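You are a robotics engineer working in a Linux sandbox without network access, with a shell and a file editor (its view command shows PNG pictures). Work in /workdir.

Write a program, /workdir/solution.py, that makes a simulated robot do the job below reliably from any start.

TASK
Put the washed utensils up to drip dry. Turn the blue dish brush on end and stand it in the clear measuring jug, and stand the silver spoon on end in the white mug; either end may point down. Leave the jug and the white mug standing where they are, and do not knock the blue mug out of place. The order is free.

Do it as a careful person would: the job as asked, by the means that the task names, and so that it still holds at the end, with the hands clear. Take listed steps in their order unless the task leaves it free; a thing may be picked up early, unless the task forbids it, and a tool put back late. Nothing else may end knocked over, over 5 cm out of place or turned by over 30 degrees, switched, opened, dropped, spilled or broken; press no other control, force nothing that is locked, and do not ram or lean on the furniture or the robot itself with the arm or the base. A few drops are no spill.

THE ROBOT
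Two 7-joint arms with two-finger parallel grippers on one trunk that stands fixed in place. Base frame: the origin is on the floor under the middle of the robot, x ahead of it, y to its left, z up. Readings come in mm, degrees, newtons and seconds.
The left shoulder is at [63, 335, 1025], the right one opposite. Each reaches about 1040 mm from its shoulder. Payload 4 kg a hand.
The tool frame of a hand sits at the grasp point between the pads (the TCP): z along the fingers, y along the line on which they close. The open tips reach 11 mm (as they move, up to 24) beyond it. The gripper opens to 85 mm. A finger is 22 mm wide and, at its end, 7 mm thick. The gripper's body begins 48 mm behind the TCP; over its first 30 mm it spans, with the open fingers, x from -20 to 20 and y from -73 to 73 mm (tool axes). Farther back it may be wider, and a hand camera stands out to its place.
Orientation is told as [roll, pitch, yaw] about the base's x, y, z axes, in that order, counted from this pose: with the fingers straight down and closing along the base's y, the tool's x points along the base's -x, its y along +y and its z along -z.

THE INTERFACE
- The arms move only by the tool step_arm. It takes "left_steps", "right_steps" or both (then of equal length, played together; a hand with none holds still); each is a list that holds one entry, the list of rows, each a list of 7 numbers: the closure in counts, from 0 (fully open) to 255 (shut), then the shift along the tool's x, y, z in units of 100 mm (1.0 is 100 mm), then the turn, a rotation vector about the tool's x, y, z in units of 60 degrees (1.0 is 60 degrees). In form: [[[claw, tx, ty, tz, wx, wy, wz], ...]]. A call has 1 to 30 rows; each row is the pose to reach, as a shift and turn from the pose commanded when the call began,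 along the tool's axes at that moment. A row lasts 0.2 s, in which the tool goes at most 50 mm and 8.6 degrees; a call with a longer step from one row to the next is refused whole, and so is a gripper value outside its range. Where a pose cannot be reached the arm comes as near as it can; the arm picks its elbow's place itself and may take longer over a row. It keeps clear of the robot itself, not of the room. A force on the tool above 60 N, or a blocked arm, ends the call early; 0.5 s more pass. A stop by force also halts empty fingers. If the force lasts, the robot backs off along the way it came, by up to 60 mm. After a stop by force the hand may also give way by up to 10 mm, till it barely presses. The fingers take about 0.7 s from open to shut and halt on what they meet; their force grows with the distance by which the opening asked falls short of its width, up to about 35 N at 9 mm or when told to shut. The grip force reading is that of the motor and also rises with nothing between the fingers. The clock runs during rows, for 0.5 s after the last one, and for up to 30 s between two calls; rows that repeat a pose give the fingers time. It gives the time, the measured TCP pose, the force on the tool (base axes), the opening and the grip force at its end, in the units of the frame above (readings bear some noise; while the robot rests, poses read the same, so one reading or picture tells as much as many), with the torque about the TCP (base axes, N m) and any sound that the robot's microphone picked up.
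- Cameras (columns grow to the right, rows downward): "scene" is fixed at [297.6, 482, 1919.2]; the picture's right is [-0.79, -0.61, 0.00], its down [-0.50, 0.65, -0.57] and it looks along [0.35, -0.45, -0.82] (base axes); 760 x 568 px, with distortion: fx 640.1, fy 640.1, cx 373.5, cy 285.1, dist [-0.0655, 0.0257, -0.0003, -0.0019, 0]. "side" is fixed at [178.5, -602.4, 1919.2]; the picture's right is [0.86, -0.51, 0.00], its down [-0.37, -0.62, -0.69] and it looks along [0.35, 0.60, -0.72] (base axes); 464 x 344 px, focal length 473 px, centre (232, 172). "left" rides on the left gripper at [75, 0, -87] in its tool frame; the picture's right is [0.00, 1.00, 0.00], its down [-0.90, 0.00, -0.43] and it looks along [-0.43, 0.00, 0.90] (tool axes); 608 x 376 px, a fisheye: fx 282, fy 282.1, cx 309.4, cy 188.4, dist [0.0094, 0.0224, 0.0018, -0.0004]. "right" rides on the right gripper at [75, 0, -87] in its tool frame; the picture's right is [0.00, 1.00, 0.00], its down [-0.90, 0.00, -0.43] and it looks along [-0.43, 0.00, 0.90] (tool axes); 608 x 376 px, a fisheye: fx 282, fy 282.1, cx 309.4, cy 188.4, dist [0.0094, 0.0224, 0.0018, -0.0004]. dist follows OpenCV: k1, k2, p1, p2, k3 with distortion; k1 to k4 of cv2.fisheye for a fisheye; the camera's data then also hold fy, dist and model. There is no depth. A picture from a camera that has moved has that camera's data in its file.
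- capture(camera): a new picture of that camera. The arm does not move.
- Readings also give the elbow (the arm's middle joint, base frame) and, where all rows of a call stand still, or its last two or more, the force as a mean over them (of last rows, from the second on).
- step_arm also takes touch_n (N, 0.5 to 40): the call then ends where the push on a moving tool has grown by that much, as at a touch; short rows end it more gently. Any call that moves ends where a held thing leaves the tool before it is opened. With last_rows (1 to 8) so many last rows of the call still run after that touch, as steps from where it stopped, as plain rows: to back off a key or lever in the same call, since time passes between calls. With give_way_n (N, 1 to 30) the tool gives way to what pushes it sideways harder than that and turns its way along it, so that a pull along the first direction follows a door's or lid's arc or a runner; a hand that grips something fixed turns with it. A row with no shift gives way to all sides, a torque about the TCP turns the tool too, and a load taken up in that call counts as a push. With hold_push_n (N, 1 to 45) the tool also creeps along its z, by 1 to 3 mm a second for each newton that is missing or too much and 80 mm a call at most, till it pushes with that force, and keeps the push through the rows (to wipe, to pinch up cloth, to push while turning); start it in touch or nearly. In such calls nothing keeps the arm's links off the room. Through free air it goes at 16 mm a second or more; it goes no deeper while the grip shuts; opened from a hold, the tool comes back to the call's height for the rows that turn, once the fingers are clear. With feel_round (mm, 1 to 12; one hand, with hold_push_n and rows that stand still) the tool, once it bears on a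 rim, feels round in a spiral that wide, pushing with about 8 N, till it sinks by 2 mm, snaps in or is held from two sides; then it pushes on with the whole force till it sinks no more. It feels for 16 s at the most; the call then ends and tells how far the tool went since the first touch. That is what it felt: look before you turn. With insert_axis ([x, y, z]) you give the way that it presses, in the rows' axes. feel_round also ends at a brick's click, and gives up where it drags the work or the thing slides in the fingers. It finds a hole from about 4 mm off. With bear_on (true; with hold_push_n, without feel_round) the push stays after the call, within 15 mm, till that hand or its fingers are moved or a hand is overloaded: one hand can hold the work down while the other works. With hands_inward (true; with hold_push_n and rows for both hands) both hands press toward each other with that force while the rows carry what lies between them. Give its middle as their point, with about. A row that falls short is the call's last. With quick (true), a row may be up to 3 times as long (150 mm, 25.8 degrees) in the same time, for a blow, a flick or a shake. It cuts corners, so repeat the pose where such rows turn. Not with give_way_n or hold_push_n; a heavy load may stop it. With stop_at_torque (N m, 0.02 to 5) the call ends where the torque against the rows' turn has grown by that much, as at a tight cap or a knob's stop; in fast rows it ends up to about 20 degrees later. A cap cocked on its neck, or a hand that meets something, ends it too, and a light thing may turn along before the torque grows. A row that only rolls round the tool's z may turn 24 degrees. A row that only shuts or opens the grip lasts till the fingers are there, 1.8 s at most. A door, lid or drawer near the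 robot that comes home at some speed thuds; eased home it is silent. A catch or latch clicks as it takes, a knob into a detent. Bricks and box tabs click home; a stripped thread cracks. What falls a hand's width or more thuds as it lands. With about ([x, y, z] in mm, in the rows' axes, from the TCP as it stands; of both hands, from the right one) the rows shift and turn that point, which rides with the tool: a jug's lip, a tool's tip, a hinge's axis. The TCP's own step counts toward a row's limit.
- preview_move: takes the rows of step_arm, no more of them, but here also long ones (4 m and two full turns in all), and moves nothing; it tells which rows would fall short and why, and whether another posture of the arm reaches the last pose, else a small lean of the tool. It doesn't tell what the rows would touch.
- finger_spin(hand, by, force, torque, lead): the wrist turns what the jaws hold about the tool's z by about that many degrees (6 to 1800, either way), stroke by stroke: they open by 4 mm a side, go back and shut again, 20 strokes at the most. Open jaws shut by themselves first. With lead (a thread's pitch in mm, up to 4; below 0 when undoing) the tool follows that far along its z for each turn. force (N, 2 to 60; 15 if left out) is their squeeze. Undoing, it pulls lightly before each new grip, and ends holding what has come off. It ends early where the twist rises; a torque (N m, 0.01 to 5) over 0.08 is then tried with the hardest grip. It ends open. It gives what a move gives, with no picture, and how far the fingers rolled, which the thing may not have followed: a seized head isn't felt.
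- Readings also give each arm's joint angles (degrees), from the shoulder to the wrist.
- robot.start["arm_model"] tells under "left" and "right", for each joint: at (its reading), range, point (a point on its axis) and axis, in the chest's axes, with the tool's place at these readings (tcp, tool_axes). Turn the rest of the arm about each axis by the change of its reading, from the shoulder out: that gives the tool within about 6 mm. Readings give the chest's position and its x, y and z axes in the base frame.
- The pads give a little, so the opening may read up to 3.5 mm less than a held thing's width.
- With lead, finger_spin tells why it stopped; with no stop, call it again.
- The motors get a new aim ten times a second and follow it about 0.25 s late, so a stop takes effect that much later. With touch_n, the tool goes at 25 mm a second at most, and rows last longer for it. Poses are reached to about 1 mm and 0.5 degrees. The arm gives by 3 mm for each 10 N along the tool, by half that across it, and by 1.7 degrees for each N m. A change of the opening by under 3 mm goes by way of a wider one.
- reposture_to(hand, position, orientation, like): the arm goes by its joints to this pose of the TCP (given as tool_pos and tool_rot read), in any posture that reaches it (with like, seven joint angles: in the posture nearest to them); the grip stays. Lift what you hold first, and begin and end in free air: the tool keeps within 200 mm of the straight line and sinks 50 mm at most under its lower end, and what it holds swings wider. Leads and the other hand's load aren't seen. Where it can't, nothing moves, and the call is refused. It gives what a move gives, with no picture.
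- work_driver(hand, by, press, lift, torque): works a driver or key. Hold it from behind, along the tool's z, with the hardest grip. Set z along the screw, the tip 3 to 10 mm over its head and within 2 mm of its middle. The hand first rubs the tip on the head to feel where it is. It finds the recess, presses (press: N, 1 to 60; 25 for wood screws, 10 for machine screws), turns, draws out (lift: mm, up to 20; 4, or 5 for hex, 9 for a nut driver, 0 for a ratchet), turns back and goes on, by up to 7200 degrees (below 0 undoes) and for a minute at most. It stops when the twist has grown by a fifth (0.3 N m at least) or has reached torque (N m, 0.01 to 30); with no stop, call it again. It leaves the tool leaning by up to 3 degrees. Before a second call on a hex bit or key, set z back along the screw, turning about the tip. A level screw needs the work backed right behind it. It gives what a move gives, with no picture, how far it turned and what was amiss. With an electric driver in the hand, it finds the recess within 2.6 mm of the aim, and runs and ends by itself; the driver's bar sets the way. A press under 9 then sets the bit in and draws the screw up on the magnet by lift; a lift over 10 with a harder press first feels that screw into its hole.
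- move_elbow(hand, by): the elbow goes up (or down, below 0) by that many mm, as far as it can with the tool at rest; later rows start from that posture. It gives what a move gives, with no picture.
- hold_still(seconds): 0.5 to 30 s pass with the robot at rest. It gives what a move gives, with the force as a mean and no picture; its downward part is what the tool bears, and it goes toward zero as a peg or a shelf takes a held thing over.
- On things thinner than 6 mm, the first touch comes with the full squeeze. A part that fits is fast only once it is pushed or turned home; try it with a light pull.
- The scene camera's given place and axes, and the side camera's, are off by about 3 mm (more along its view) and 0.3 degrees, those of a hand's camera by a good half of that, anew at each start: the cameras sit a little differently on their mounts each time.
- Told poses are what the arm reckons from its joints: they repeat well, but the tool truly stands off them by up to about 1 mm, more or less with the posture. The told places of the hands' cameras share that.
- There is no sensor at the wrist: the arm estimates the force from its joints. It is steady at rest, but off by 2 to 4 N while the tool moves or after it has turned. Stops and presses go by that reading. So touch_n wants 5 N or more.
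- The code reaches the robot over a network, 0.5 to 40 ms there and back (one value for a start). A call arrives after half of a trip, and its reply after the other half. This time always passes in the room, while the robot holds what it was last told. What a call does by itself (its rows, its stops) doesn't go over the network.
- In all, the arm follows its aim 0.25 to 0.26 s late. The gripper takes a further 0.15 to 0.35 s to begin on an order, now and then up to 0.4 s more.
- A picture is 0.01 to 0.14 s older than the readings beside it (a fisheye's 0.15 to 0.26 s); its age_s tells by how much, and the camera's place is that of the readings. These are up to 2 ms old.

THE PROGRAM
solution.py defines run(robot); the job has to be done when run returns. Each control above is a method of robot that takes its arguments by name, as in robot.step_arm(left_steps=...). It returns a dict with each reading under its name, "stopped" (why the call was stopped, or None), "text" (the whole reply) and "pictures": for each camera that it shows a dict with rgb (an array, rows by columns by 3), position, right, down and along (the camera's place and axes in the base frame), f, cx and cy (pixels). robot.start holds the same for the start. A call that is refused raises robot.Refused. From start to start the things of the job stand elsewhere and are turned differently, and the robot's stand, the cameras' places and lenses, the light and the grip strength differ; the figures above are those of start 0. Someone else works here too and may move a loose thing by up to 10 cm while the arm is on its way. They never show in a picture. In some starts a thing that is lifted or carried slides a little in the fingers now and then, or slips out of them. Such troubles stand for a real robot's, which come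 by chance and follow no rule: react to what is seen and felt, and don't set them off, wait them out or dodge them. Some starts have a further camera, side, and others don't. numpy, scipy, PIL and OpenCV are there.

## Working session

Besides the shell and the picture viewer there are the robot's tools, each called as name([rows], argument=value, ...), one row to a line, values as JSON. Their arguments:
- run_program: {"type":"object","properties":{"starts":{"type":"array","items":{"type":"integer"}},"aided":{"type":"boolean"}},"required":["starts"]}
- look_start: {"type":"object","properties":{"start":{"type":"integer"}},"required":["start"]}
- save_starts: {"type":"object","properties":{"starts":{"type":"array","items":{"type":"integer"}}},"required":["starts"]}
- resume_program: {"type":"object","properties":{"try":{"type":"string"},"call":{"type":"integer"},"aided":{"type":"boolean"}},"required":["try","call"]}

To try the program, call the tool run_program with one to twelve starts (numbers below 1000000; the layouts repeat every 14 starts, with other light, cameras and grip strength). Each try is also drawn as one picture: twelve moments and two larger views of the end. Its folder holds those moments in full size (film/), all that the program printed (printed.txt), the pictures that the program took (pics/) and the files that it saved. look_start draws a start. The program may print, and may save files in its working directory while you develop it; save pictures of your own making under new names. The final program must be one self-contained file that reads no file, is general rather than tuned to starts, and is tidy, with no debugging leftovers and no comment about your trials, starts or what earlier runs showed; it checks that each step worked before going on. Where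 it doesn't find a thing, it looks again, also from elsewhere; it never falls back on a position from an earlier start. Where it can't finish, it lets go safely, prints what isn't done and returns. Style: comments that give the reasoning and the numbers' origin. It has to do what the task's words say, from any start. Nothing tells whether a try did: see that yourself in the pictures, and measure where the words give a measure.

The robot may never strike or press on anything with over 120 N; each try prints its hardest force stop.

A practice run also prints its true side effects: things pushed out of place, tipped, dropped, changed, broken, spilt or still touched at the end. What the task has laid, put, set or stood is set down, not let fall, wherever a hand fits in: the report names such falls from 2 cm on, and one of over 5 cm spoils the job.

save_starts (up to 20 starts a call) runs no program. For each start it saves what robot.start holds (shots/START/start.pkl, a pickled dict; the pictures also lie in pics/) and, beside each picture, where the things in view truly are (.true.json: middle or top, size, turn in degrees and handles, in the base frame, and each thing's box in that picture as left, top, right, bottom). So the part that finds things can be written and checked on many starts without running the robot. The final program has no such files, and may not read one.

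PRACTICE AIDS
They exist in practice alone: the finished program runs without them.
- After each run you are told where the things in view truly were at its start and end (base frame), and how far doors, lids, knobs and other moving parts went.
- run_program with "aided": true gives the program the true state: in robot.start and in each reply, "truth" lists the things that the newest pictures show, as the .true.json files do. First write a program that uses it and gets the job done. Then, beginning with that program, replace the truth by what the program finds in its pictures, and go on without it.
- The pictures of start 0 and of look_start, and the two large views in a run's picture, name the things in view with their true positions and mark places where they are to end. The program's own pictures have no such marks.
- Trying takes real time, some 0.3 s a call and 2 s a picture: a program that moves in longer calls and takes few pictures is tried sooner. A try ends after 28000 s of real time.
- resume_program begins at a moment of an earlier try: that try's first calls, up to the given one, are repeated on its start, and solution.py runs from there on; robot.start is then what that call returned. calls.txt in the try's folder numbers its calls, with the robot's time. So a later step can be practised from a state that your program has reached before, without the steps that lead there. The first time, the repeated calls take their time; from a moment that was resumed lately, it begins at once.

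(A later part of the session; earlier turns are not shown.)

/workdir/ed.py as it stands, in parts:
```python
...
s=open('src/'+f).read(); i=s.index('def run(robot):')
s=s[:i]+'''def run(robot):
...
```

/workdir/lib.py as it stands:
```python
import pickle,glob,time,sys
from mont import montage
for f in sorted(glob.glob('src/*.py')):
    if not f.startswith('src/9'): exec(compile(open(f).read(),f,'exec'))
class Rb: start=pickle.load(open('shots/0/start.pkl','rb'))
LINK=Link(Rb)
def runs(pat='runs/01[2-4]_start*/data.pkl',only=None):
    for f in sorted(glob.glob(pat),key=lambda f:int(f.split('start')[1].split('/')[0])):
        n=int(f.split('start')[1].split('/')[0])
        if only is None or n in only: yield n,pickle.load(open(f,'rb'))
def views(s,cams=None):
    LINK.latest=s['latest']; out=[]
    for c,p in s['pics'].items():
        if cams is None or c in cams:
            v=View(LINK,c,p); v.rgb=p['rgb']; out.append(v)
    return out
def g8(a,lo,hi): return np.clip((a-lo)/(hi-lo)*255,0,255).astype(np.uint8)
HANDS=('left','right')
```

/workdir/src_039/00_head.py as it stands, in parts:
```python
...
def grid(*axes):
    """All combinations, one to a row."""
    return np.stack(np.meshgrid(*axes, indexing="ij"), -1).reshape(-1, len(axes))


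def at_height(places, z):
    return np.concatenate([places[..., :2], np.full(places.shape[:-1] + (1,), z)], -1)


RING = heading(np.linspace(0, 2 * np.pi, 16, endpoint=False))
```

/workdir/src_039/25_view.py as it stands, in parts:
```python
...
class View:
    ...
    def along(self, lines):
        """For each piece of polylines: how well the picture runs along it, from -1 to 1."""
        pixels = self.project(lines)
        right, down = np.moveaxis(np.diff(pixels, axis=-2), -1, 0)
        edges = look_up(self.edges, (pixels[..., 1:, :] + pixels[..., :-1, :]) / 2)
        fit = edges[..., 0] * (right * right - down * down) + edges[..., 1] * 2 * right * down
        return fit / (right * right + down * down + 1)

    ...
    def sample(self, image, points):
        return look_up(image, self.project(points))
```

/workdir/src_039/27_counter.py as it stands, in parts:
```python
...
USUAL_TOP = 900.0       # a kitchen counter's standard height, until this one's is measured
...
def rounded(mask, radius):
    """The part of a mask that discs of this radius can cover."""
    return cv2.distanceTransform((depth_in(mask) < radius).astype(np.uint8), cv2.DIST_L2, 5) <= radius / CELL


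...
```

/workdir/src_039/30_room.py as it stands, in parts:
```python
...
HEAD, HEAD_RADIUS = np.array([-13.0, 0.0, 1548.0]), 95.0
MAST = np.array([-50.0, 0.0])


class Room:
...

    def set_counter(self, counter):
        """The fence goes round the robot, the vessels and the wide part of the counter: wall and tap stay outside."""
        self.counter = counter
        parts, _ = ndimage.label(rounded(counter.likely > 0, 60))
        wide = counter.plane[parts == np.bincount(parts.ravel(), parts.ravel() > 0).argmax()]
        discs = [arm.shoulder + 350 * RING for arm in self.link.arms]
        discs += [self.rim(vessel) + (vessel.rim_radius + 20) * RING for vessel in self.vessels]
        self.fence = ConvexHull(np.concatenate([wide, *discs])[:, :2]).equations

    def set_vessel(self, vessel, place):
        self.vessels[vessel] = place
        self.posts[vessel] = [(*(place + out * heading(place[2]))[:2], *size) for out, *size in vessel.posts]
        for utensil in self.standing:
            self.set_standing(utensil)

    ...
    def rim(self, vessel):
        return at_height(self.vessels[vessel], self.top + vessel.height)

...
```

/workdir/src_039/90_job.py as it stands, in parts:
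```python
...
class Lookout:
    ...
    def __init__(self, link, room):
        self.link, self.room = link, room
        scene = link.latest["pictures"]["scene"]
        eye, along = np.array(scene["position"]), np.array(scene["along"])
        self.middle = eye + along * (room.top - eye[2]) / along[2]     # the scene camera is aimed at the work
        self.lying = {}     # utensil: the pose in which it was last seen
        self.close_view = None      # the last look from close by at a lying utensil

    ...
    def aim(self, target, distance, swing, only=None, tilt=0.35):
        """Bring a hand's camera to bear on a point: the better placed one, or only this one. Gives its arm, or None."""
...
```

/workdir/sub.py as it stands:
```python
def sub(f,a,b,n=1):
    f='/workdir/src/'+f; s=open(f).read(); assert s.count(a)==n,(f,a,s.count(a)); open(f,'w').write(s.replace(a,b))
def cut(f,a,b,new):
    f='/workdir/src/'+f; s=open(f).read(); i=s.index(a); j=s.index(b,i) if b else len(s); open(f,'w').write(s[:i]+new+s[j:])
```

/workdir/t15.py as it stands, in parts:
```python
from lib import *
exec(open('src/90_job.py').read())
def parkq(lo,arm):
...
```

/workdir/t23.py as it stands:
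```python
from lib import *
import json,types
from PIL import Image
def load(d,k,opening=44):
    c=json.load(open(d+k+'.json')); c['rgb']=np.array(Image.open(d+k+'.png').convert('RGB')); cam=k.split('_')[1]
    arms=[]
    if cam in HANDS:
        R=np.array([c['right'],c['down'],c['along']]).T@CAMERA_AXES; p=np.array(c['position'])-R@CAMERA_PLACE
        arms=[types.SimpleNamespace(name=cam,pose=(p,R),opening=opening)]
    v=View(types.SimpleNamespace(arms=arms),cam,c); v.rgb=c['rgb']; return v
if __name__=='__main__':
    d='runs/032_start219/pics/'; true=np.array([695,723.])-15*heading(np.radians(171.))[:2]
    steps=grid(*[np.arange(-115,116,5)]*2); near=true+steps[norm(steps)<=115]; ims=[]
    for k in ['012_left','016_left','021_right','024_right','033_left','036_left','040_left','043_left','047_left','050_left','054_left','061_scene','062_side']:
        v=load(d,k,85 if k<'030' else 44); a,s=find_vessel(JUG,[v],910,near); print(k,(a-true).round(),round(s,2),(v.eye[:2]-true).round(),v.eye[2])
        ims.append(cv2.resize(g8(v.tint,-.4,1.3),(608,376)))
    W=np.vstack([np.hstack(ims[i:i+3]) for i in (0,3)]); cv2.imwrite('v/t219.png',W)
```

run_program(starts=[224,225,226,227,228,229,230,231,232,233,234,235])

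```text
start 224: the program ran to its end; ended at 402 s after 198 calls; force stops 0; side effects: none; picture: runs/039_start224/film.png
truly, at the start (base frame, mm): dish brush middle [774.0, -145.0, 930.0], turned -151.0 degrees; measuring jug middle [835.0, 17.0, 982.0], turned 180.0 degrees; spoon middle [516.0, -35.0, 919.0], turned -66.0 degrees; mug middle [590.0, 177.0, 957.0], turned -60.0 degrees; mug middle [614.0, 316.0, 957.0], turned -18.0 degrees
truly, at the end (base frame, mm): dish brush middle [895.0, 14.0, 1033.0], turned -177.0 degrees; measuring jug middle [836.0, 16.0, 982.0], turned -179.0 degrees; spoon middle [602.0, 210.0, 993.0], turned -147.0 degrees; mug middle [590.0, 177.0, 957.0], turned -60.0 degrees; mug middle [614.0, 316.0, 957.0], turned -18.0 degrees
truly, parts that move: kettle lid turns from 0 (shut) to 82 (open) degrees: -0 at the start, -0 to -0 on the way, -0 at the end; kettle switch turns from 0 (shut) to 14 (open) degrees: 0 at the start, 0 to 0 on the way, 0 at the end; top sink unit drawer slides from 0 (shut) to 475 (open) mm: 0 at the start, 0 to 0 on the way, 0 at the end; tap spout turns from 0 (shut) to 60 (open) degrees: 0 at the start, 0 to 0 on the way, 0 at the end; second sink unit drawer slides from 0 (shut) to 475 (open) mm: 0 at the start, 0 to 0 on the way, 0 at the end
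Setback: the dish brush is no longer where it was
Done: the dish brush stands in the measuring jug.
Done: the spoon stands in the white mug.

start 225: the program ran to its end; ended at 262 s after 132 calls; force stops 0; side effects: none; picture: runs/039_start225/film.png
truly, at the start (base frame, mm): dish brush middle [639.0, -120.0, 930.0], turned -90.0 degrees; measuring jug middle [808.0, -64.0, 982.0], turned -28.0 degrees; spoon middle [544.0, -182.0, 919.0], turned 69.0 degrees; mug middle [523.0, 36.0, 957.0], turned -69.0 degrees; mug middle [595.0, 183.0, 957.0], turned 9.0 degrees
truly, at the end (base frame, mm): dish brush middle [831.0, -55.0, 1034.0], turned -178.0 degrees; measuring jug middle [808.0, -64.0, 982.0], turned -28.0 degrees; spoon middle [544.0, 49.0, 993.0], turned 169.0 degrees; mug middle [523.0, 36.0, 957.0], turned -69.0 degrees; mug middle [595.0, 183.0, 957.0], turned 9.0 degrees
truly, parts that move: kettle lid turns from 0 (shut) to 82 (open) degrees: -0 at the start, -0 to -0 on the way, -0 at the end; kettle switch turns from 0 (shut) to 14 (open) degrees: 0 at the start, 0 to 0 on the way, 0 at the end; top sink unit drawer slides from 0 (shut) to 475 (open) mm: 0 at the start, 0 to 0 on the way, 0 at the end; second sink unit drawer slides from 0 (shut) to 475 (open) mm: 0 at the start, 0 to 0 on the way, 0 at the end; tap spout turns from 0 (shut) to 60 (open) degrees: 0 at the start, 0 to 0 on the way, 0 at the end
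Done: the dish brush stands in the measuring jug.
Done: the spoon stands in the white mug.

start 226: the program ran to its end; ended at 315 s after 157 calls; force stops 0; side effects: none; picture: runs/039_start226/film.png
truly, at the start (base frame, mm): dish brush middle [648.0, 58.0, 930.0], turned -82.0 degrees; measuring jug middle [859.0, -160.0, 982.0], turned -104.0 degrees; spoon middle [538.0, -262.0, 919.0], turned 88.0 degrees; mug middle [522.0, 68.0, 957.0], turned 54.0 degrees; mug middle [533.0, 224.0, 957.0], turned -90.0 degrees
truly, at the end (base frame, mm): dish brush middle [897.0, -125.0, 1035.0], turned -150.0 degrees; measuring jug middle [860.0, -159.0, 982.0], turned -104.0 degrees; spoon middle [537.0, 48.0, 993.0], turned 159.0 degrees; mug middle [521.0, 68.0, 957.0], turned 54.0 degrees; mug middle [533.0, 224.0, 957.0], turned -90.0 degrees
truly, parts that move: kettle lid turns from 0 (shut) to 82 (open) degrees: -0 at the start, -0 to -0 on the way, -0 at the end; kettle switch turns from 0 (shut) to 14 (open) degrees: 0 at the start, 0 to 0 on the way, 0 at the end; tap spout turns from 0 (shut) to 60 (open) degrees: 0 at the start, 0 to 0 on the way, 0 at the end; top sink unit drawer slides from 0 (shut) to 475 (open) mm: 0 at the start, 0 to 0 on the way, 0 at the end; second sink unit drawer slides from 0 (shut) to 475 (open) mm: 0 at the start, 0 to 0 on the way, 0 at the end
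Done: the dish brush stands in the measuring jug.
Done: the spoon stands in the white mug.

start 227: the program ran to its end; ended at 494 s after 230 calls; force stops 0; side effects: none; picture: runs/039_start227/film.png
truly, at the start (base frame, mm): dish brush middle [616.0, -120.0, 930.0], turned -90.0 degrees; measuring jug middle [946.0, -172.0, 982.0], turned -64.0 degrees; spoon middle [541.0, -235.0, 919.0], turned 88.0 degrees; mug middle [519.0, 133.0, 957.0], turned -102.0 degrees; mug middle [561.0, 300.0, 957.0], turned 10.0 degrees
truly, at the end (base frame, mm): dish brush middle [1003.0, -153.0, 1033.0], turned -155.0 degrees; measuring jug middle [975.0, -181.0, 982.0], turned -65.0 degrees; spoon middle [549.0, 146.0, 993.0], turned 166.0 degrees; mug middle [519.0, 133.0, 957.0], turned -102.0 degrees; mug middle [561.0, 300.0, 957.0], turned 10.0 degrees
truly, parts that move: kettle lid turns from 0 (shut) to 82 (open) degrees: -0 at the start, -0 to -0 on the way, -0 at the end; kettle switch turns from 0 (shut) to 14 (open) degrees: 0 at the start, 0 to 0 on the way, 0 at the end; tap spout turns from 0 (shut) to 60 (open) degrees: 0 at the start, 0 to 0 on the way, 0 at the end; top sink unit drawer slides from 0 (shut) to 475 (open) mm: 0 at the start, 0 to 0 on the way, 0 at the end; second sink unit drawer slides from 0 (shut) to 475 (open) mm: 0 at the start, 0 to 0 on the way, 0 at the end
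Setback: the dish brush slipped out of the fingers
Setback: the dish brush slipped out of the fingers
Setback: the dish brush slipped out of the fingers
Done: the dish brush stands in the measuring jug.
Done: the spoon stands in the white mug.

start 228: the program ran to its end; ended at 262 s after 134 calls; force stops 0; side effects: none; picture: runs/039_start228/film.png
truly, at the start (base frame, mm): dish brush middle [662.0, -77.0, 930.0], turned -93.0 degrees; measuring jug middle [859.0, -78.0, 982.0], turned 160.0 degrees; spoon middle [548.0, -177.0, 919.0], turned 98.0 degrees; mug middle [552.0, 60.0, 957.0], turned -60.0 degrees; mug middle [612.0, 283.0, 957.0], turned -107.0 degrees
truly, at the end (base frame, mm): dish brush middle [913.0, -100.0, 1032.0], turned 156.0 degrees; measuring jug middle [859.0, -79.0, 982.0], turned 161.0 degrees; spoon middle [568.0, 66.0, 993.0], turned 152.0 degrees; mug middle [552.0, 60.0, 957.0], turned -60.0 degrees; mug middle [612.0, 283.0, 957.0], turned -107.0 degrees
truly, parts that move: kettle lid turns from 0 (shut) to 82 (open) degrees: -0 at the start, -0 to -0 on the way, -0 at the end; kettle switch turns from 0 (shut) to 14 (open) degrees: 0 at the start, 0 to 0 on the way, 0 at the end; top sink unit drawer slides from 0 (shut) to 475 (open) mm: 0 at the start, 0 to 0 on the way, 0 at the end; second sink unit drawer slides from 0 (shut) to 475 (open) mm: 0 at the start, 0 to 0 on the way, 0 at the end; tap spout turns from 0 (shut) to 60 (open) degrees: 0 at the start, 0 to 0 on the way, 0 at the end
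Done: the dish brush stands in the measuring jug.
Done: the spoon stands in the white mug.

start 229: the program ran to its end; ended at 350 s after 180 calls; force stops 0; side effects: none; picture: runs/039_start229/film.png
truly, at the start (base frame, mm): dish brush middle [646.0, -9.0, 930.0], turned 91.0 degrees; measuring jug middle [805.0, -11.0, 982.0], turned 75.0 degrees; spoon middle [539.0, -107.0, 919.0], turned 77.0 degrees; mug middle [520.0, 81.0, 957.0], turned 160.0 degrees; mug middle [562.0, 345.0, 957.0], turned 4.0 degrees
truly, at the end (base frame, mm): dish brush middle [835.0, -33.0, 1032.0], turned 161.0 degrees; measuring jug middle [805.0, -11.0, 982.0], turned 75.0 degrees; spoon middle [542.0, 101.0, 992.0], turned -100.0 degrees; mug middle [520.0, 81.0, 957.0], turned 160.0 degrees; mug middle [562.0, 345.0, 957.0], turned 4.0 degrees
truly, parts that move: kettle lid turns from 0 (shut) to 82 (open) degrees: -0 at the start, -0 to -0 on the way, -0 at the end; kettle switch turns from 0 (shut) to 14 (open) degrees: 0 at the start, 0 to 0 on the way, 0 at the end; top sink unit drawer slides from 0 (shut) to 475 (open) mm: 0 at the start, 0 to 0 on the way, 0 at the end; second sink unit drawer slides from 0 (shut) to 475 (open) mm: 0 at the start, 0 to 0 on the way, 0 at the end; tap spout turns from 0 (shut) to 60 (open) degrees: 0 at the start, 0 to 0 on the way, 0 at the end
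Setback: the spoon slipped out of the fingers
Setback: the spoon slipped out of the fingers
Done: the dish brush stands in the measuring jug.
Done: the spoon stands in the white mug.

start 230: the program ran to its end; ended at 359 s after 177 calls; force stops 0; side effects: none; picture: runs/039_start230/film.png
truly, at the start (base frame, mm): dish brush middle [680.0, -39.0, 930.0], turned -90.0 degrees; measuring jug middle [861.0, -175.0, 982.0], turned -106.0 degrees; spoon middle [528.0, -68.0, 919.0], turned 111.0 degrees; mug middle [546.0, 128.0, 957.0], turned 168.0 degrees; mug middle [581.0, 265.0, 957.0], turned -46.0 degrees
truly, at the end (base frame, mm): dish brush middle [898.0, -134.0, 1037.0], turned -137.0 degrees; measuring jug middle [861.0, -175.0, 982.0], turned -106.0 degrees; spoon middle [589.0, 121.0, 992.0], turned 171.0 degrees; mug middle [546.0, 128.0, 957.0], turned 168.0 degrees; mug middle [581.0, 265.0, 957.0], turned -46.0 degrees
truly, parts that move: kettle lid turns from 0 (shut) to 82 (open) degrees: -0 at the start, -0 to -0 on the way, -0 at the end; kettle switch turns from 0 (shut) to 14 (open) degrees: 0 at the start, 0 to 0 on the way, 0 at the end; tap spout turns from 0 (shut) to 60 (open) degrees: 0 at the start, 0 to 0 on the way, 0 at the end; top sink unit drawer slides from 0 (shut) to 475 (open) mm: 0 at the start, 0 to 0 on the way, 0 at the end; second sink unit drawer slides from 0 (shut) to 475 (open) mm: 0 at the start, 0 to 0 on the way, 0 at the end
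Setback: the dish brush is no longer where it was
Done: the dish brush stands in the measuring jug.
Done: the spoon stands in the white mug.

start 231: the program ran to its end; ended at 267 s after 134 calls; force stops 0; side effects: none; picture: runs/039_start231/film.png
truly, at the start (base frame, mm): dish brush middle [641.0, -120.0, 930.0], turned -90.0 degrees; measuring jug middle [983.0, -173.0, 982.0], turned -72.0 degrees; spoon middle [516.0, -198.0, 919.0], turned 85.0 degrees; mug middle [558.0, 133.0, 957.0], turned 27.0 degrees; mug middle [580.0, 257.0, 957.0], turned -9.0 degrees
truly, at the end (base frame, mm): dish brush middle [1014.0, -154.0, 1033.0], turned -170.0 degrees; measuring jug middle [984.0, -173.0, 982.0], turned -72.0 degrees; spoon middle [569.0, 124.0, 993.0], turned 170.0 degrees; mug middle [558.0, 133.0, 957.0], turned 27.0 degrees; mug middle [580.0, 257.0, 957.0], turned -9.0 degrees
truly, parts that move: kettle lid turns from 0 (shut) to 82 (open) degrees: -0 at the start, -0 to -0 on the way, -0 at the end; kettle switch turns from 0 (shut) to 14 (open) degrees: 0 at the start, 0 to 0 on the way, 0 at the end; tap spout turns from 0 (shut) to 60 (open) degrees: 0 at the start, 0 to 0 on the way, 0 at the end; top sink unit drawer slides from 0 (shut) to 475 (open) mm: 0 at the start, 0 to 0 on the way, 0 at the end; second sink unit drawer slides from 0 (shut) to 475 (open) mm: 0 at the start, 0 to 0 on the way, 0 at the end
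Done: the dish brush stands in the measuring jug.
Done: the spoon stands in the white mug.

start 232: the program ran to its end; ended at 314 s after 153 calls; force stops 0; side effects: none; picture: runs/039_start232/film.png
truly, at the start (base frame, mm): dish brush middle [754.0, -107.0, 930.0], turned -13.0 degrees; measuring jug middle [835.0, 29.0, 982.0], turned 180.0 degrees; spoon middle [534.0, -125.0, 919.0], turned -124.0 degrees; mug middle [517.0, 179.0, 957.0], turned -72.0 degrees; mug middle [567.0, 360.0, 957.0], turned 4.0 degrees
truly, at the end (base frame, mm): dish brush middle [889.0, 40.0, 1033.0], turned -157.0 degrees; measuring jug middle [836.0, 29.0, 982.0], turned 180.0 degrees; spoon middle [533.0, 210.0, 993.0], turned -147.0 degrees; mug middle [517.0, 179.0, 957.0], turned -72.0 degrees; mug middle [567.0, 360.0, 957.0], turned 4.0 degrees
truly, parts that move: kettle lid turns from 0 (shut) to 82 (open) degrees: -0 at the start, -0 to -0 on the way, -0 at the end; kettle switch turns from 0 (shut) to 14 (open) degrees: 0 at the start, 0 to 0 on the way, 0 at the end; top sink unit drawer slides from 0 (shut) to 475 (open) mm: 0 at the start, 0 to 0 on the way, 0 at the end; second sink unit drawer slides from 0 (shut) to 475 (open) mm: 0 at the start, 0 to 0 on the way, 0 at the end; tap spout turns from 0 (shut) to 60 (open) degrees: 0 at the start, 0 to 0 on the way, 0 at the end
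Setback: the dish brush is no longer where it was
Done: the dish brush stands in the measuring jug.
Done: the spoon stands in the white mug.

start 233: the program ran to its end; ended at 550 s after 270 calls; force stops 0; side effects: none; picture: runs/039_start233/film.png
truly, at the start (base frame, mm): dish brush middle [567.0, 377.0, 930.0], turned 177.0 degrees; measuring jug middle [695.0, 723.0, 982.0], turned 171.0 degrees; spoon middle [635.0, 202.0, 919.0], turned 12.0 degrees; mug middle [456.0, 256.0, 957.0], turned 69.0 degrees; mug middle [308.0, 318.0, 957.0], turned 153.0 degrees; kettle lid middle [355.0, 591.0, 1125.0], turned to -0.0 degrees (shut 0.0, open 82.0); kettle switch middle [407.0, 493.0, 948.0], turned to 0.0 degrees (shut 0.0, open 14.0); kettle middle [383.0, 590.0, 1024.0], turned 0.0 degrees
truly, at the end (base frame, mm): dish brush middle [744.0, 740.0, 1035.0], turned -156.0 degrees; measuring jug middle [695.0, 723.0, 982.0], turned 171.0 degrees; spoon middle [469.0, 258.0, 993.0], turned -132.0 degrees; mug middle [456.0, 256.0, 957.0], turned 69.0 degrees; mug middle [308.0, 318.0, 957.0], turned 153.0 degrees; kettle lid middle [355.0, 591.0, 1125.0], turned to -0.0 degrees (shut 0.0, open 82.0); kettle middle [383.0, 590.0, 1024.0], turned 0.0 degrees; kettle switch middle [407.0, 493.0, 948.0], turned to 0.0 degrees (shut 0.0, open 14.0); kettle base middle [352.0, 590.0, 921.0], turned 0.0 degrees
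truly, parts that move: kettle lid turns from 0 (shut) to 82 (open) degrees: -0 at the start, -0 to -0 on the way, -0 at the end; kettle switch turns from 0 (shut) to 14 (open) degrees: 0 at the start, 0 to 0 on the way, 0 at the end; top sink unit drawer slides from 0 (shut) to 475 (open) mm: 0 at the start, 0 to 0 on the way, 0 at the end; second sink unit drawer slides from 0 (shut) to 475 (open) mm: 0 at the start, 0 to 0 on the way, 0 at the end; tap spout turns from 0 (shut) to 60 (open) degrees: 0 at the start, 0 to 0 on the way, 0 at the end; tap lever turns from 0 (shut) to 40 (open) degrees: -0 at the start, -0 to -0 on the way, -0 at the end
Setback: stopped in row 7 (left hand): the arm was blocked (upper arm on something outside); the commanded pose is now the measured one
Setback: the dish brush slipped out of the fingers
Setback: the dish brush is no longer where it was
Setback: the dish brush slipped out of the fingers
Setback: the dish brush slipped out of the fingers
Setback: the dish brush slipped out of the fingers
Done: the dish brush stands in the measuring jug.
Done: the spoon stands in the white mug.

start 234: the program ran to its end; ended at 450 s after 205 calls; force stops 0; side effects: none; picture: runs/039_start234/film.png
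truly, at the start (base frame, mm): dish brush middle [612.0, -20.0, 930.0], turned -90.0 degrees; measuring jug middle [957.0, -76.0, 982.0], turned 148.0 degrees; spoon middle [519.0, -42.0, 919.0], turned 113.0 degrees; mug middle [541.0, 220.0, 957.0], turned 18.0 degrees; mug middle [535.0, 389.0, 957.0], turned -167.0 degrees
truly, at the end (base frame, mm): dish brush middle [938.0, -108.0, 1029.0], turned 28.0 degrees; measuring jug middle [957.0, -76.0, 982.0], turned 148.0 degrees; spoon middle [551.0, 219.0, 993.0], turned 177.0 degrees; mug middle [541.0, 220.0, 957.0], turned 18.0 degrees; mug middle [535.0, 389.0, 957.0], turned -167.0 degrees
truly, parts that move: kettle lid turns from 0 (shut) to 82 (open) degrees: -0 at the start, -0 to -0 on the way, -0 at the end; kettle switch turns from 0 (shut) to 14 (open) degrees: 0 at the start, 0 to 0 on the way, 0 at the end; tap spout turns from 0 (shut) to 60 (open) degrees: 0 at the start, 0 to 0 on the way, 0 at the end; top sink unit drawer slides from 0 (shut) to 475 (open) mm: 0 at the start, 0 to 0 on the way, 0 at the end; second sink unit drawer slides from 0 (shut) to 475 (open) mm: 0 at the start, 0 to 0 on the way, 0 at the end; tap lever turns from 0 (shut) to 40 (open) degrees: -0 at the start, -0 to -0 on the way, -0 at the end
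Setback: the dish brush is no longer where it was
Setback: the dish brush slipped out of the fingers
Done: the dish brush stands in the measuring jug.
Done: the spoon stands in the white mug.

start 235: the program ran to its end; ended at 264 s after 132 calls; force stops 0; side effects: none; picture: runs/039_start235/film.png
truly, at the start (base frame, mm): dish brush middle [680.0, -28.0, 930.0], turned -90.0 degrees; measuring jug middle [793.0, -76.0, 982.0], turned 96.0 degrees; spoon middle [609.0, -129.0, 919.0], turned -83.0 degrees; mug middle [537.0, 153.0, 957.0], turned -72.0 degrees; mug middle [614.0, 313.0, 957.0], turned 130.0 degrees
truly, at the end (base frame, mm): dish brush middle [829.0, -102.0, 1033.0], turned 167.0 degrees; measuring jug middle [794.0, -76.0, 982.0], turned 96.0 degrees; spoon middle [554.0, 184.0, 993.0], turned -149.0 degrees; mug middle [537.0, 153.0, 957.0], turned -72.0 degrees; mug middle [614.0, 313.0, 957.0], turned 130.0 degrees
truly, parts that move: kettle lid turns from 0 (shut) to 82 (open) degrees: -0 at the start, -0 to -0 on the way, -0 at the end; kettle switch turns from 0 (shut) to 14 (open) degrees: 0 at the start, 0 to 0 on the way, 0 at the end; tap spout turns from 0 (shut) to 60 (open) degrees: 0 at the start, 0 to 0 on the way, 0 at the end; top sink unit drawer slides from 0 (shut) to 475 (open) mm: 0 at the start, 0 to 0 on the way, 0 at the end; second sink unit drawer slides from 0 (shut) to 475 (open) mm: 0 at the start, 0 to 0 on the way, 0 at the end
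Done: the dish brush stands in the measuring jug.
Done: the spoon stands in the white mug.
```

```bash
cd /workdir; cat runs/039_start233/calls.txt | sed -n 1,70p | cut -c1-140 | tr '\n' ';'; echo; ls runs/039_start233/pics | grep png | head -30 | tr '\n' ' '; cat v/simC.txt v/simD.txt | awk '{print $1}' | sort | uniq -c; grep -h -E "FAIL|UNPARKED|GAP" v/simC.txt v/simD.txt
```

```text
1 3.4 s step_arm;2 6.3 s step_arm;3 10.2 s step_arm;4 13.7 s step_arm;5 14.7 s hold_still;6 14.7 s capture;7 14.8 s capture;8 18.6 s step_arm;9 20.2 s step_arm;10 21.3 s hold_still;11 21.3 s capture;12 21.3 s capture;13 24.1 s step_arm;14 25.1 s hold_still;15 25.1 s capture;16 26.7 s step_arm;17 27.7 s hold_still;18 27.7 s capture;19 29.4 s step_arm;20 33.8 s step_arm;21 34.8 s hold_still;22 34.8 s capture;23 37.8 s step_arm;24 38.9 s hold_still;25 38.9 s capture;26 43.4 s step_arm;27 62.9 s step_arm;28 65.2 s step_arm;29 68.4 s step_arm;30 69.4 s hold_still;31 69.4 s capture;32 72.6 s step_arm;33 75.0 s step_arm;34 76.0 s hold_still;35 76.0 s capture;36 76.1 s capture;37 76.1 s capture;38 76.2 s capture;39 88.6 s step_arm;40 89.6 s hold_still;41 89.6 s capture;42 89.6 s capture;43 89.7 s capture;44 97.7 s step_arm;45 101.9 s step_arm;46 103.0 s step_arm;47 103.7 s step_arm;48 105.2 s step_arm;49 106.4 s step_arm;50 110.2 s step_arm;51 111.7 s step_arm;52 112.8 s step_arm;53 115.7 s step_arm;54 116.7 s hold_still;55 116.7 s capture;56 120.0 s step_arm;57 122.6 s step_arm;58 123.6 s hold_still;59 123.6 s capture;60 123.7 s capture;61 123.7 s capture;62 123.8 s capture;63 136.8 s step_arm;64 137.8 s hold_still;65 137.8 s capture;66 137.9 s capture;67 137.9 s capture;68 145.3 s step_arm;69 146.3 s hold_still;70 146.3 s capture;
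000_left.png 000_right.png 000_scene.png 000_side.png 008_left.png 009_right.png 014_left.png 015_right.png 018_left.png 022_left.png 027_right.png 031_right.png 039_left.png 044_left.png 045_right.png 046_scene.png 047_side.png 051_left.png 052_scene.png 053_side.png 069_left.png 074_left.png 075_right.png 076_scene.png 077_side.png 081_left.png 082_scene.png 083_side.png 087_left.png 092_left.png       2 FAIL
    182 ok
FAIL 41 L13 123s dl9 slip mv:mug drag? drag? drag? NOWAY drag? NOWAY sr3 slip sr6 slip sr5 drag? NOWAY drag? NOWAY drag? NOWAY drag? NOWAY drag? NOWAY drag? NOWAY drag? NOWAY drag? NOWAY drag? NOWAY drag? NOWAY drag? NOWAY drag? NOWAY drag? NOWAY drag? NOWAY drag? NOWAY drag? NOWAY  
FAIL 74 L4 166s mv:jug drR8 slip drR8 dr3 slip dr4 slip drag? dr9 slip dlR14 dr5 slip drR13 slip drR15 dlR13 slip drR14 slip drR14 dlR14 slip drR14 dlR14 dl9 slip dl9 slip sr3 slip sr4 slip sr4 slip sl6 slip sl7 slip  
```

View /workdir/runs/039_start233/film.png

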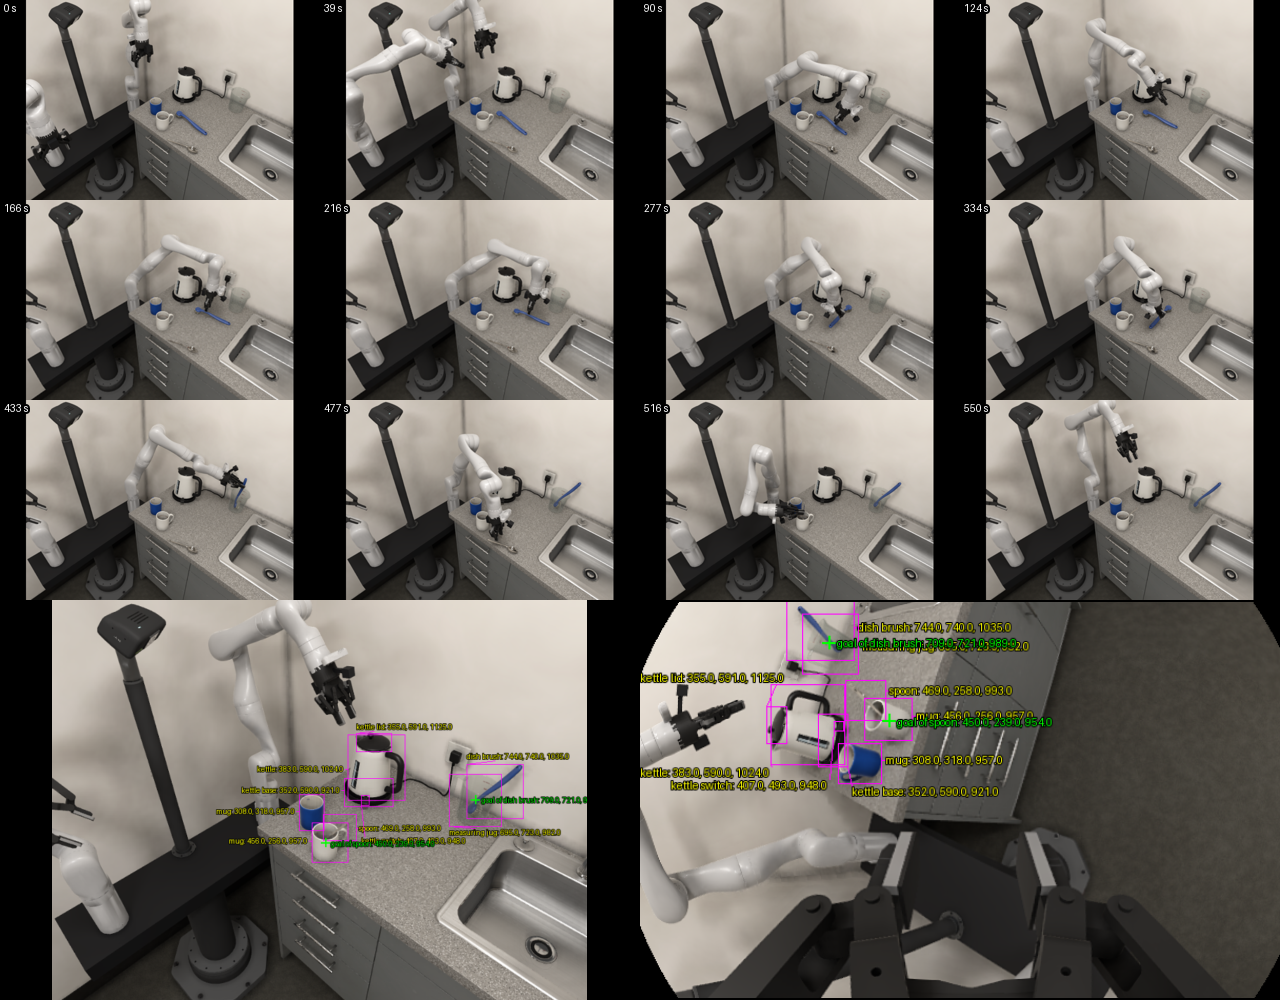

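```bash
cd /workdir; cat src/*.py > solution.py; cat >> solution.py <<'E'


def run(robot):
    print(robot.start['text'])
    from PIL import Image
    ims = [robot.capture(camera=c)['pictures'][c]['rgb'] for c in ('scene', 'side', 'left', 'right')]
    W = Image.new('RGB', (1368, 950))
    for im, at in zip(ims, ((0, 0), (760, 0), (0, 570), (610, 570))): W.paste(Image.fromarray(np.uint8(im)), at)
    W.save('four.png')
E
cat runs/039_start233/pics/000_scene.json; echo; cat runs/039_start233/pics/008_left.json; echo;  cat src/27_counter.py
```

```text
{"position": [1007.8, -396.2, 1803.5], "right": [0.7251, 0.6887, 0.0], "down": [0.4331, -0.456, -0.7775], "along": [-0.5354, 0.5638, -0.6289], "f": 545.2, "cx": 373.5, "cy": 285.1, "fy": 545.2, "dist": [-0.0655, 0.0257, -0.0003, -0.0019, 0], "model": "radial", "age_s": 0.1}
{"position": [394.5, 382.5, 1425.9], "right": [0.0066, -0.9995, -0.0302], "down": [-0.9912, -0.0106, 0.1319], "along": [-0.1322, 0.0291, -0.9908], "f": 282.0, "cx": 309.4, "cy": 188.4, "fy": 282.1, "dist": [0.0094, 0.0224, 0.0018, -0.0004], "model": "fisheye", "age_s": 0.235}
# ---------------------------------------------------------------- the counter

USUAL_TOP = 900.0       # a kitchen counter's standard height, until this one's is measured
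CELL = 2.0              # the size of the counter's speckles
SLACK = 3               # cells by which two cameras may disagree; each is about 3 mm off at this range


def speckle(view, plane):
    """The fine grain that a view shows on a level grid, scaled to the same strength everywhere."""
    grey = view.sample(view.grey, plane)
    grain = blur(grey, 0.9) - blur(grey, 3)
    return grain / np.sqrt(blur(grain * grain, 4) + 1e-5) * (view.sample(view.unlined, plane) > 0.99)


def level_grid(middle, half_size, z):
    steps = np.arange(-half_size, half_size, CELL)
    return at_height(grid(steps, steps) + middle[:2], z).reshape(len(steps), len(steps), 3)


def far_pairs(views, plane):
    """The speckles of each two views that are far enough apart to tell heights."""
    grains = [(view.eye, speckle(view, plane)) for view in views]
    return [(a, b) for (eye, a), (other_eye, b) in combinations(grains, 2) if norm(eye - other_eye) > 120]


def measure_top(views, middle):
    """The height at which the views' speckles agree best round this place."""
    heights = USUAL_TOP + np.arange(-70, 71, 2.5)
    agreement = [sum(cv2.matchTemplate(a, b[SLACK:-SLACK, SLACK:-SLACK], cv2.TM_CCORR).max()
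                     for a, b in far_pairs(views, level_grid(middle, 220, z))) for z in heights]
    return heights[np.argmax(ndimage.gaussian_filter1d(agreement, 2.0))]


def depth_in(mask):
    return cv2.distanceTransform(np.pad(mask, 1).astype(np.uint8), cv2.DIST_L2, 5)[1:-1, 1:-1] * CELL


def rounded(mask, radius):
    """The part of a mask that discs of this radius can cover."""
    return cv2.distanceTransform((depth_in(mask) < radius).astype(np.uint8), cv2.DIST_L2, 5) <= radius / CELL


def signed_depth(mask):
    return depth_in(mask) - cv2.distanceTransform((~mask).astype(np.uint8), cv2.DIST_L2, 5) * CELL


def bare_counter(views, plane):
    """Where on a level grid the views show the same speckles."""
    match = np.zeros(plane.shape[:2], np.float32)
    for a, b in far_pairs(views, plane):
        for shift in grid(*[range(-SLACK, SLACK + 1)] * 2):
            match = np.maximum(match, cv2.blur(a * np.roll(b, shift, (0, 1)), (17, 17)))
    # Chance matches come in small patches.
    parts, _ = ndimage.label(rounded(match > 0.5, 12))
    return (parts > 0) & (np.bincount(parts.ravel())[parts] * CELL ** 2 > 3000)


class Counter:
    """Two maps of the worktop without its sink: where it likely is, to seek things, and where it surely is."""

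    def __init__(self, plane, bare):
        self.plane, self.bare, self.middle = plane, bare, plane[bare].mean(0)
        corners = cv2.convexHull(np.argwhere(bare)[:, ::-1].astype(np.int32))
        self.hull = cv2.fillConvexPoly(np.zeros(bare.shape, np.uint8), corners, 1) > 0
        # A gap as small as a mug's is likely counter, and one as narrow as a utensil's surely.
        gaps = self.hull & ~bare
        likely = self.hull & ~ndimage.binary_propagation(depth_in(gaps) > 85, mask=rounded(gaps, 65))
        self.likely, self.sure = signed_depth(likely), signed_depth(likely & ~rounded(~bare, 50))

    def under(self, points):
        """This counter, with the patches that things lying at these points hide from the speckle match."""
        hidden = (norm(self.plane[:, :, None, :2] - points[:, :2]) < 35).any(-1)
        return Counter(self.plane, self.bare | hidden & self.hull)

    def inland(self, points, surely=False):
        """How far points lie inside the counter's edge; below 0 outside."""
        index = np.clip(((points[..., :2] - self.plane[0, 0, :2]) / CELL).astype(int), 0, len(self.plane) - 1)
        return (self.sure if surely else self.likely)[index[..., 0], index[..., 1]]

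    def places(self, pitch, inland):
        step = round(pitch / CELL)
        return self.plane[::step, ::step, :2][self.likely[::step, ::step] > inland]


def map_counter(views, middle):
    """The Counter round this place, or None if the views don't show it."""
    plane = level_grid(middle, 620, measure_top(views, middle))
    bare = bare_counter(views, plane)
    return Counter(plane, bare) if bare.any() else None
```

resume_program(try="039_start233", call=8)

```text
start 233: the program ran to its end; ended at 19 s after 4 calls; force stops 0; side effects: none; picture: runs/040_start233/film.png
truly, at the start (base frame, mm): dish brush middle [567.0, 377.0, 930.0], turned 177.0 degrees; measuring jug middle [695.0, 723.0, 982.0], turned 171.0 degrees; spoon middle [635.0, 202.0, 919.0], turned 12.0 degrees; mug middle [456.0, 256.0, 957.0], turned 69.0 degrees; mug middle [308.0, 318.0, 957.0], turned 153.0 degrees; kettle lid middle [355.0, 591.0, 1125.0], turned to -0.0 degrees (shut 0.0, open 82.0); kettle switch middle [407.0, 493.0, 948.0], turned to 0.0 degrees (shut 0.0, open 14.0); kettle middle [383.0, 590.0, 1024.0], turned 0.0 degrees
truly, at the end (base frame, mm): dish brush middle [567.0, 377.0, 930.0], turned 177.0 degrees; measuring jug middle [695.0, 723.0, 982.0], turned 171.0 degrees; spoon middle [635.0, 202.0, 919.0], turned 12.0 degrees; mug middle [456.0, 256.0, 957.0], turned 69.0 degrees; mug middle [308.0, 318.0, 957.0], turned 153.0 degrees; kettle lid middle [355.0, 591.0, 1125.0], turned to -0.0 degrees (shut 0.0, open 82.0); kettle middle [383.0, 590.0, 1024.0], turned 0.0 degrees; kettle switch middle [407.0, 493.0, 948.0], turned to 0.0 degrees (shut 0.0, open 14.0); kettle base middle [352.0, 590.0, 921.0], turned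 0.0 degrees
truly, parts that move: kettle lid turns from 0 (shut) to 82 (open) degrees: -0 at the start, -0 to -0 on the way, -0 at the end; kettle switch turns from 0 (shut) to 14 (open) degrees: 0 at the start, 0 to 0 on the way, 0 at the end
time: 18.6
left_tool_pos: [152.3, 410.1, 1255.6]
left_tool_rot: [8.8, 32.3, -143.0]
left_contact_force: [-2.8, 0.7, 1.2]
left_wrist_torque: [-0.04, 0.14, -0.41]
left_gripper_width: 85.2
left_finger_force: 0.0
left_joint angles: [-15.9, -46.0, 7.1, 97.1, 4.3, 95.3, -10.4]
left_elbow: [-232.1, 252.2, 1317.0]
right_tool_pos: [344.4, -328.9, 1331.2]
right_tool_rot: [-38.6, 25.3, -178.7]
right_contact_force: [1.2, -2.2, -0.1]
right_wrist_torque: [0.79, 0.35, -0.19]
right_gripper_width: 85.2
right_finger_force: 0.0
right_joint angles: [-106.0, 33.5, -123.5, 73.0, -4.8, 94.5, -5.7]
right_elbow: [-17.1, -545.0, 1379.0]
left joints allow a turn about the tool's z of: [250.0, -240.0]
the left upper arm leant on something, up to 24 N
chest position: [-0.1, 0.0, 1024.8]
chest axes: [[1.0, 0.0, 0.0], [0.0, 1.0, 0.0], [0.0, 0.0, 1.0]]
stops so far: 1
stopped in row 7 (left hand): the arm was blocked (upper arm on something outside); the commanded pose is now the measured one
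```

View /workdir/runs/040_start233/four.png

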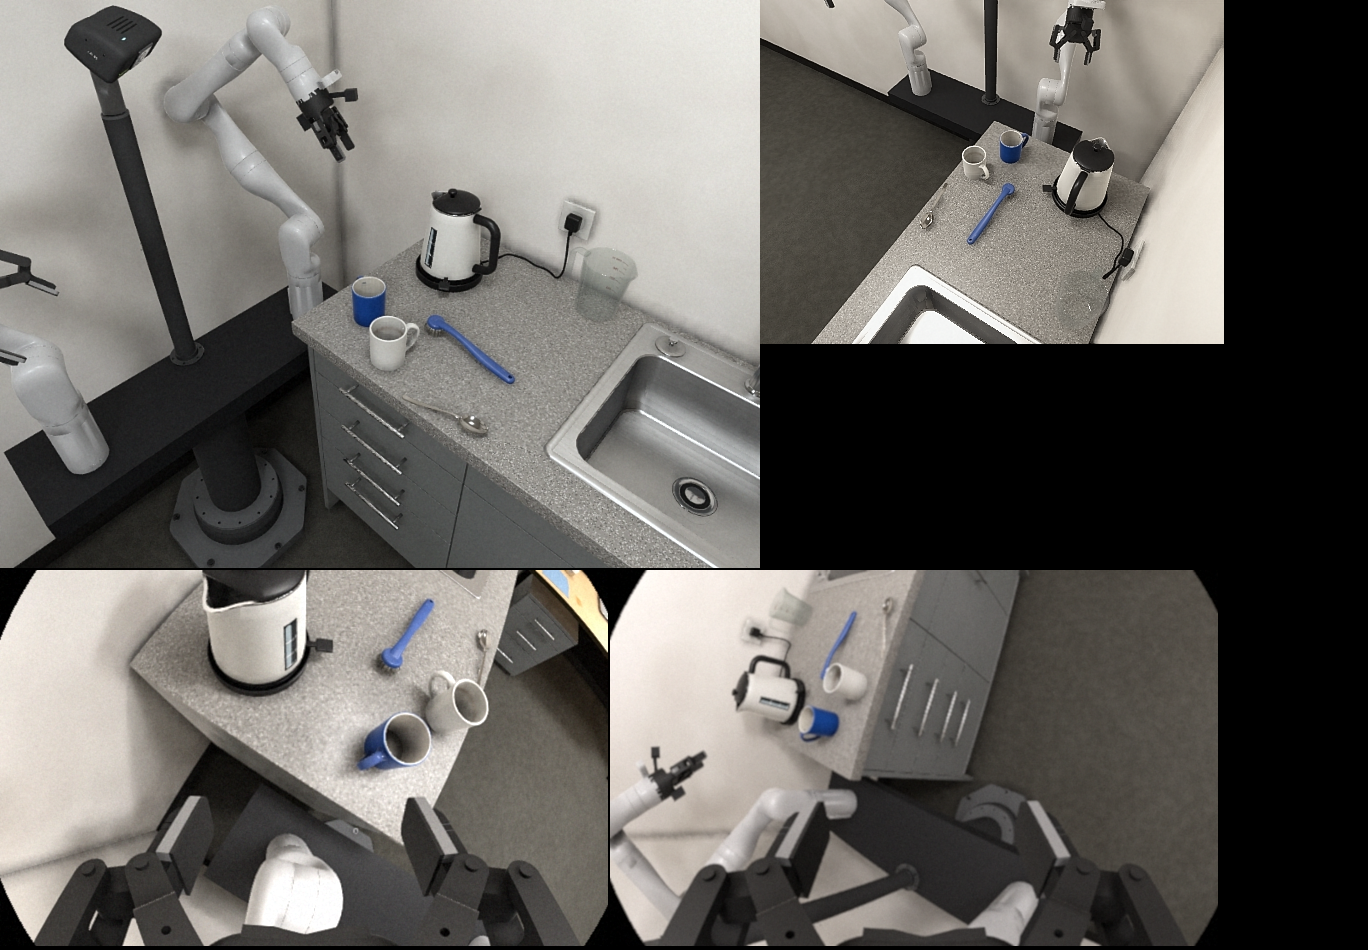

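```bash
cd /workdir; cat > t26.py <<'E'
from t23 import *
import re,os
D=sorted(set(glob.glob('shots/*/pics/')+glob.glob('runs/02[0-6]*/pics/')+glob.glob('runs/03[29]*/pics/')))
places=at_height(grid(np.arange(250,1100,5.),np.arange(-800,800,5.)),USUAL_TOP+30)
rows=[];seen=set()
for d in D:
    n=int(re.findall(r'(\d+)/pics',d)[0])
    if n in seen or not os.path.exists(d+'000_scene.json'): continue
    seen.add(n); V=[load(d,'000_'+c) for c in ('scene','side') if os.path.exists(d+'000_%s.json'%c)]
    v=V[0]; aim=v.eye+v.axes[2]*(900-v.eye[2])/v.axes[2,2]
    b=v.sample(v.blue,places); w=b>0.8
    rows.append((n,n%14==9,*aim[:2],*(np.median(places[w,:2],0) if w.any() else (0,0)),*(places[w,:2].mean(0) if w.any() else (0,0)),w.sum(),len(V)))
R=np.array(rows,float); print(len(R),'with side',(R[:,-1]==2).sum()); np.set_printoptions(suppress=True,linewidth=150)
for t in (0,1):
    r=R[R[:,1]==t]; print('turned',t,len(r)); print(np.percentile(r[:,2:9],[0,2,10,50,90,98,100],axis=0).round())
print(R[np.argsort(R[:,8])[:6]].round())
W=pickle.load(open('v/worlds.pkl','rb')); print([W[n]['plane'][W[n]['bare']].mean(0)[:2].round().tolist() for n in range(14)])
E
timeout 570 python3 t26.py
```

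```text
138 with side 138
turned 0 125
[[ 396. -365.  330. -695.  435. -364.  293.]
 [ 437. -274.  357. -675.  452. -292.  331.]
 [ 470. -190.  552. -103.  517. -210.  380.]
 [ 557.   84.  610.  240.  605.  122.  542.]
 [ 646.  263.  655.  348.  650.  231.  775.]
 [ 715.  370.  670.  390.  680.  285.  850.]
 [ 864.  394.  730.  420.  722.  329. 1270.]]
turned 1 13
[[239. 293. 350. 340. 425. 333. 442.]
 [243. 297. 350. 341. 425. 336. 442.]
 [263. 310. 352. 346. 427. 343. 448.]
 [336. 331. 370. 360. 440. 347. 491.]
 [414. 429. 454. 365. 455. 352. 561.]
 [438. 470. 459. 369. 457. 353. 596.]
 [445. 482. 460. 370. 457. 354. 607.]]
[[  26.    0.  579. -123.  665.  -65.  664.   14.  293.    2.]
 [  17.    0.  577.  -97.  615.  -62.  605.    3.  320.    2.]
 [   0.    0.  729.  -74.  730. -115.  722.  -11.  331.    2.]
 [  46.    0.  574.  -91.  650.  -30.  642.   17.  332.    2.]
 [ 214.    0.  564. -110.  655.  -15.  647.   37.  340.    2.]
 [  54.    0.  566.  -90.  660.  -85.  634.  -42.  344.    2.]]
[[724.0, -13.0], [740.0, -42.0], [739.0, -41.0], [736.0, -45.0], [720.0, -33.0], [730.0, 13.0], [737.0, -51.0], [741.0, -69.0], [721.0, 7.0], [626.0, 443.0], [732.0, 58.0], [728.0, 8.0], [738.0, -7.0], [724.0, 48.0]]
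```

```bash
cd /workdir; python3 - <<'E'
from sub import *
sub('30_room.py','''MAST = np.array([-50.0, 0.0])
''','''MAST = np.array([-50.0, 0.0])
BACK = -200.0           # the x at which the robot's stand ends; there may be a wall right behind it
''')
cut('30_room.py','    def set_counter(','    def set_vessel(','''    def set_fence(self, points):
        """The fence goes round these points and the room that the elbows need."""
        discs = [np.maximum(arm.shoulder + 350 * RING, [BACK, -np.inf, 0]) for arm in self.link.arms]
        self.fence = ConvexHull(np.concatenate([points, *discs])[:, :2]).equations

    def set_counter(self, counter):
        """The vessels and the wide part of the counter come inside the fence; wall and tap stay outside."""
        self.counter = counter
        parts, _ = ndimage.label(rounded(counter.likely > 0, 60))
        wide = counter.plane[parts == np.bincount(parts.ravel(), parts.ravel() > 0).argmax()]
        rims = [self.rim(vessel) + (vessel.rim_radius + 20) * RING for vessel in self.vessels]
        self.set_fence(np.concatenate([wide, *rims]))

''')
sub('90_job.py','''        self.middle = eye + along * (room.top - eye[2]) / along[2]     # the scene camera is aimed at the work
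''','''        # The scene camera is aimed between the robot and the work, which lies at an easy reach of 600 mm or more.
        self.middle = np.maximum(eye + along * (room.top - eye[2]) / along[2], [600, -np.inf, 0])
        room.set_fence(self.middle + 300 * RING)    # half a counter's depth
''')
E
sh mk.sh final; python3 lint.py; cat t15.py; sed -n 1,45p src/30_room.py
```

```text
1854 solution.py
1855 lines; max 120
from lib import *
exec(open('src/90_job.py').read())
def parkq(lo,arm):
    eye = arm.shoulder + [330, 50 * np.sign(arm.shoulder[1]), 400]
    places, rots = camera_poses(eye[None], eye + (lo.middle - eye) * [0.45, 0.45, 1], [1, 0, 0.5]); q,m=arm.solve(places, rots); return q[0]
rows=[]
for f in sorted(glob.glob('shots/*/start.pkl'),key=lambda f:int(f.split('/')[1])):
    class R: start=pickle.load(open(f,'rb'))
    link=Link(R); room=Room(link); lo=Lookout(link,room); out=[]
    for arm in link.arms:
        g=room.arm_gap(arm,arm.joints); r=plan_route(room,arm,arm.joints,parkq(lo,arm)); out+=[round(float(g)),None if r is None else round(r.cost,1),int(np.degrees(np.minimum(arm.high-arm.joints,arm.joints-arm.low)).min())]
    if None in out or min(out[0],out[3])<22 or min(out[2],out[5])<3: print(f,out,R.start['left_tool_pos'],R.start['right_tool_pos'],lo.middle.round())
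    rows.append([*R.start['left_tool_pos'],*R.start['right_tool_pos']])
print(len(rows),np.min(rows,0),np.max(rows,0))
# ---------------------------------------------------------------- room and free moves

UNSEEN_HEIGHT = 255.0   # a kettle's; kept free over the counter until it has been surveyed

# The robot's own head and the mast that it stands on, measured on pictures of them.
HEAD, HEAD_RADIUS = np.array([-13.0, 0.0, 1548.0]), 95.0
MAST = np.array([-50.0, 0.0])
BACK = -200.0           # the x at which the robot's stand ends; there may be a wall right behind it


class Room:
    """What the arms must keep clear of: the counter, upright cylinders on it, a fence, the robot itself."""

    def __init__(self, link):
        self.link = link
        self.top = USUAL_TOP
        self.counter = None
        self.vessels = {}                   # vessel: x, y and the direction of its handle
        self.posts = {}                     # thing: rows of x, y, radius, height over the counter
        self.standing = set()               # utensils that go with their vessel, should it be moved
        self.fence = np.zeros((0, 3))       # outward normal and offset of each side

    def set_fence(self, points):
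        """The fence goes round these points and the room that the elbows need."""
        discs = [np.maximum(arm.shoulder + 350 * RING, [BACK, -np.inf, 0]) for arm in self.link.arms]
        self.fence = ConvexHull(np.concatenate([points, *discs])[:, :2]).equations

    def set_counter(self, counter):
        """The vessels and the wide part of the counter come inside the fence; wall and tap stay outside."""
        self.counter = counter
        parts, _ = ndimage.label(rounded(counter.likely > 0, 60))
        wide = counter.plane[parts == np.bincount(parts.ravel(), parts.ravel() > 0).argmax()]
        rims = [self.rim(vessel) + (vessel.rim_radius + 20) * RING for vessel in self.vessels]
        self.set_fence(np.concatenate([wide, *rims]))

    def set_vessel(self, vessel, place):
        self.vessels[vessel] = place
        self.posts[vessel] = [(*(place + out * heading(place[2]))[:2], *size) for out, *size in vessel.posts]
        for utensil in self.standing:
            self.set_standing(utensil)

    def set_lying(self, utensil, pose):
        self.standing.discard(utensil)
        centres = utensil.centres(*utensil.lying_frames(pose, 0.0))
        radii = utensil.balls[:, 2]
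```

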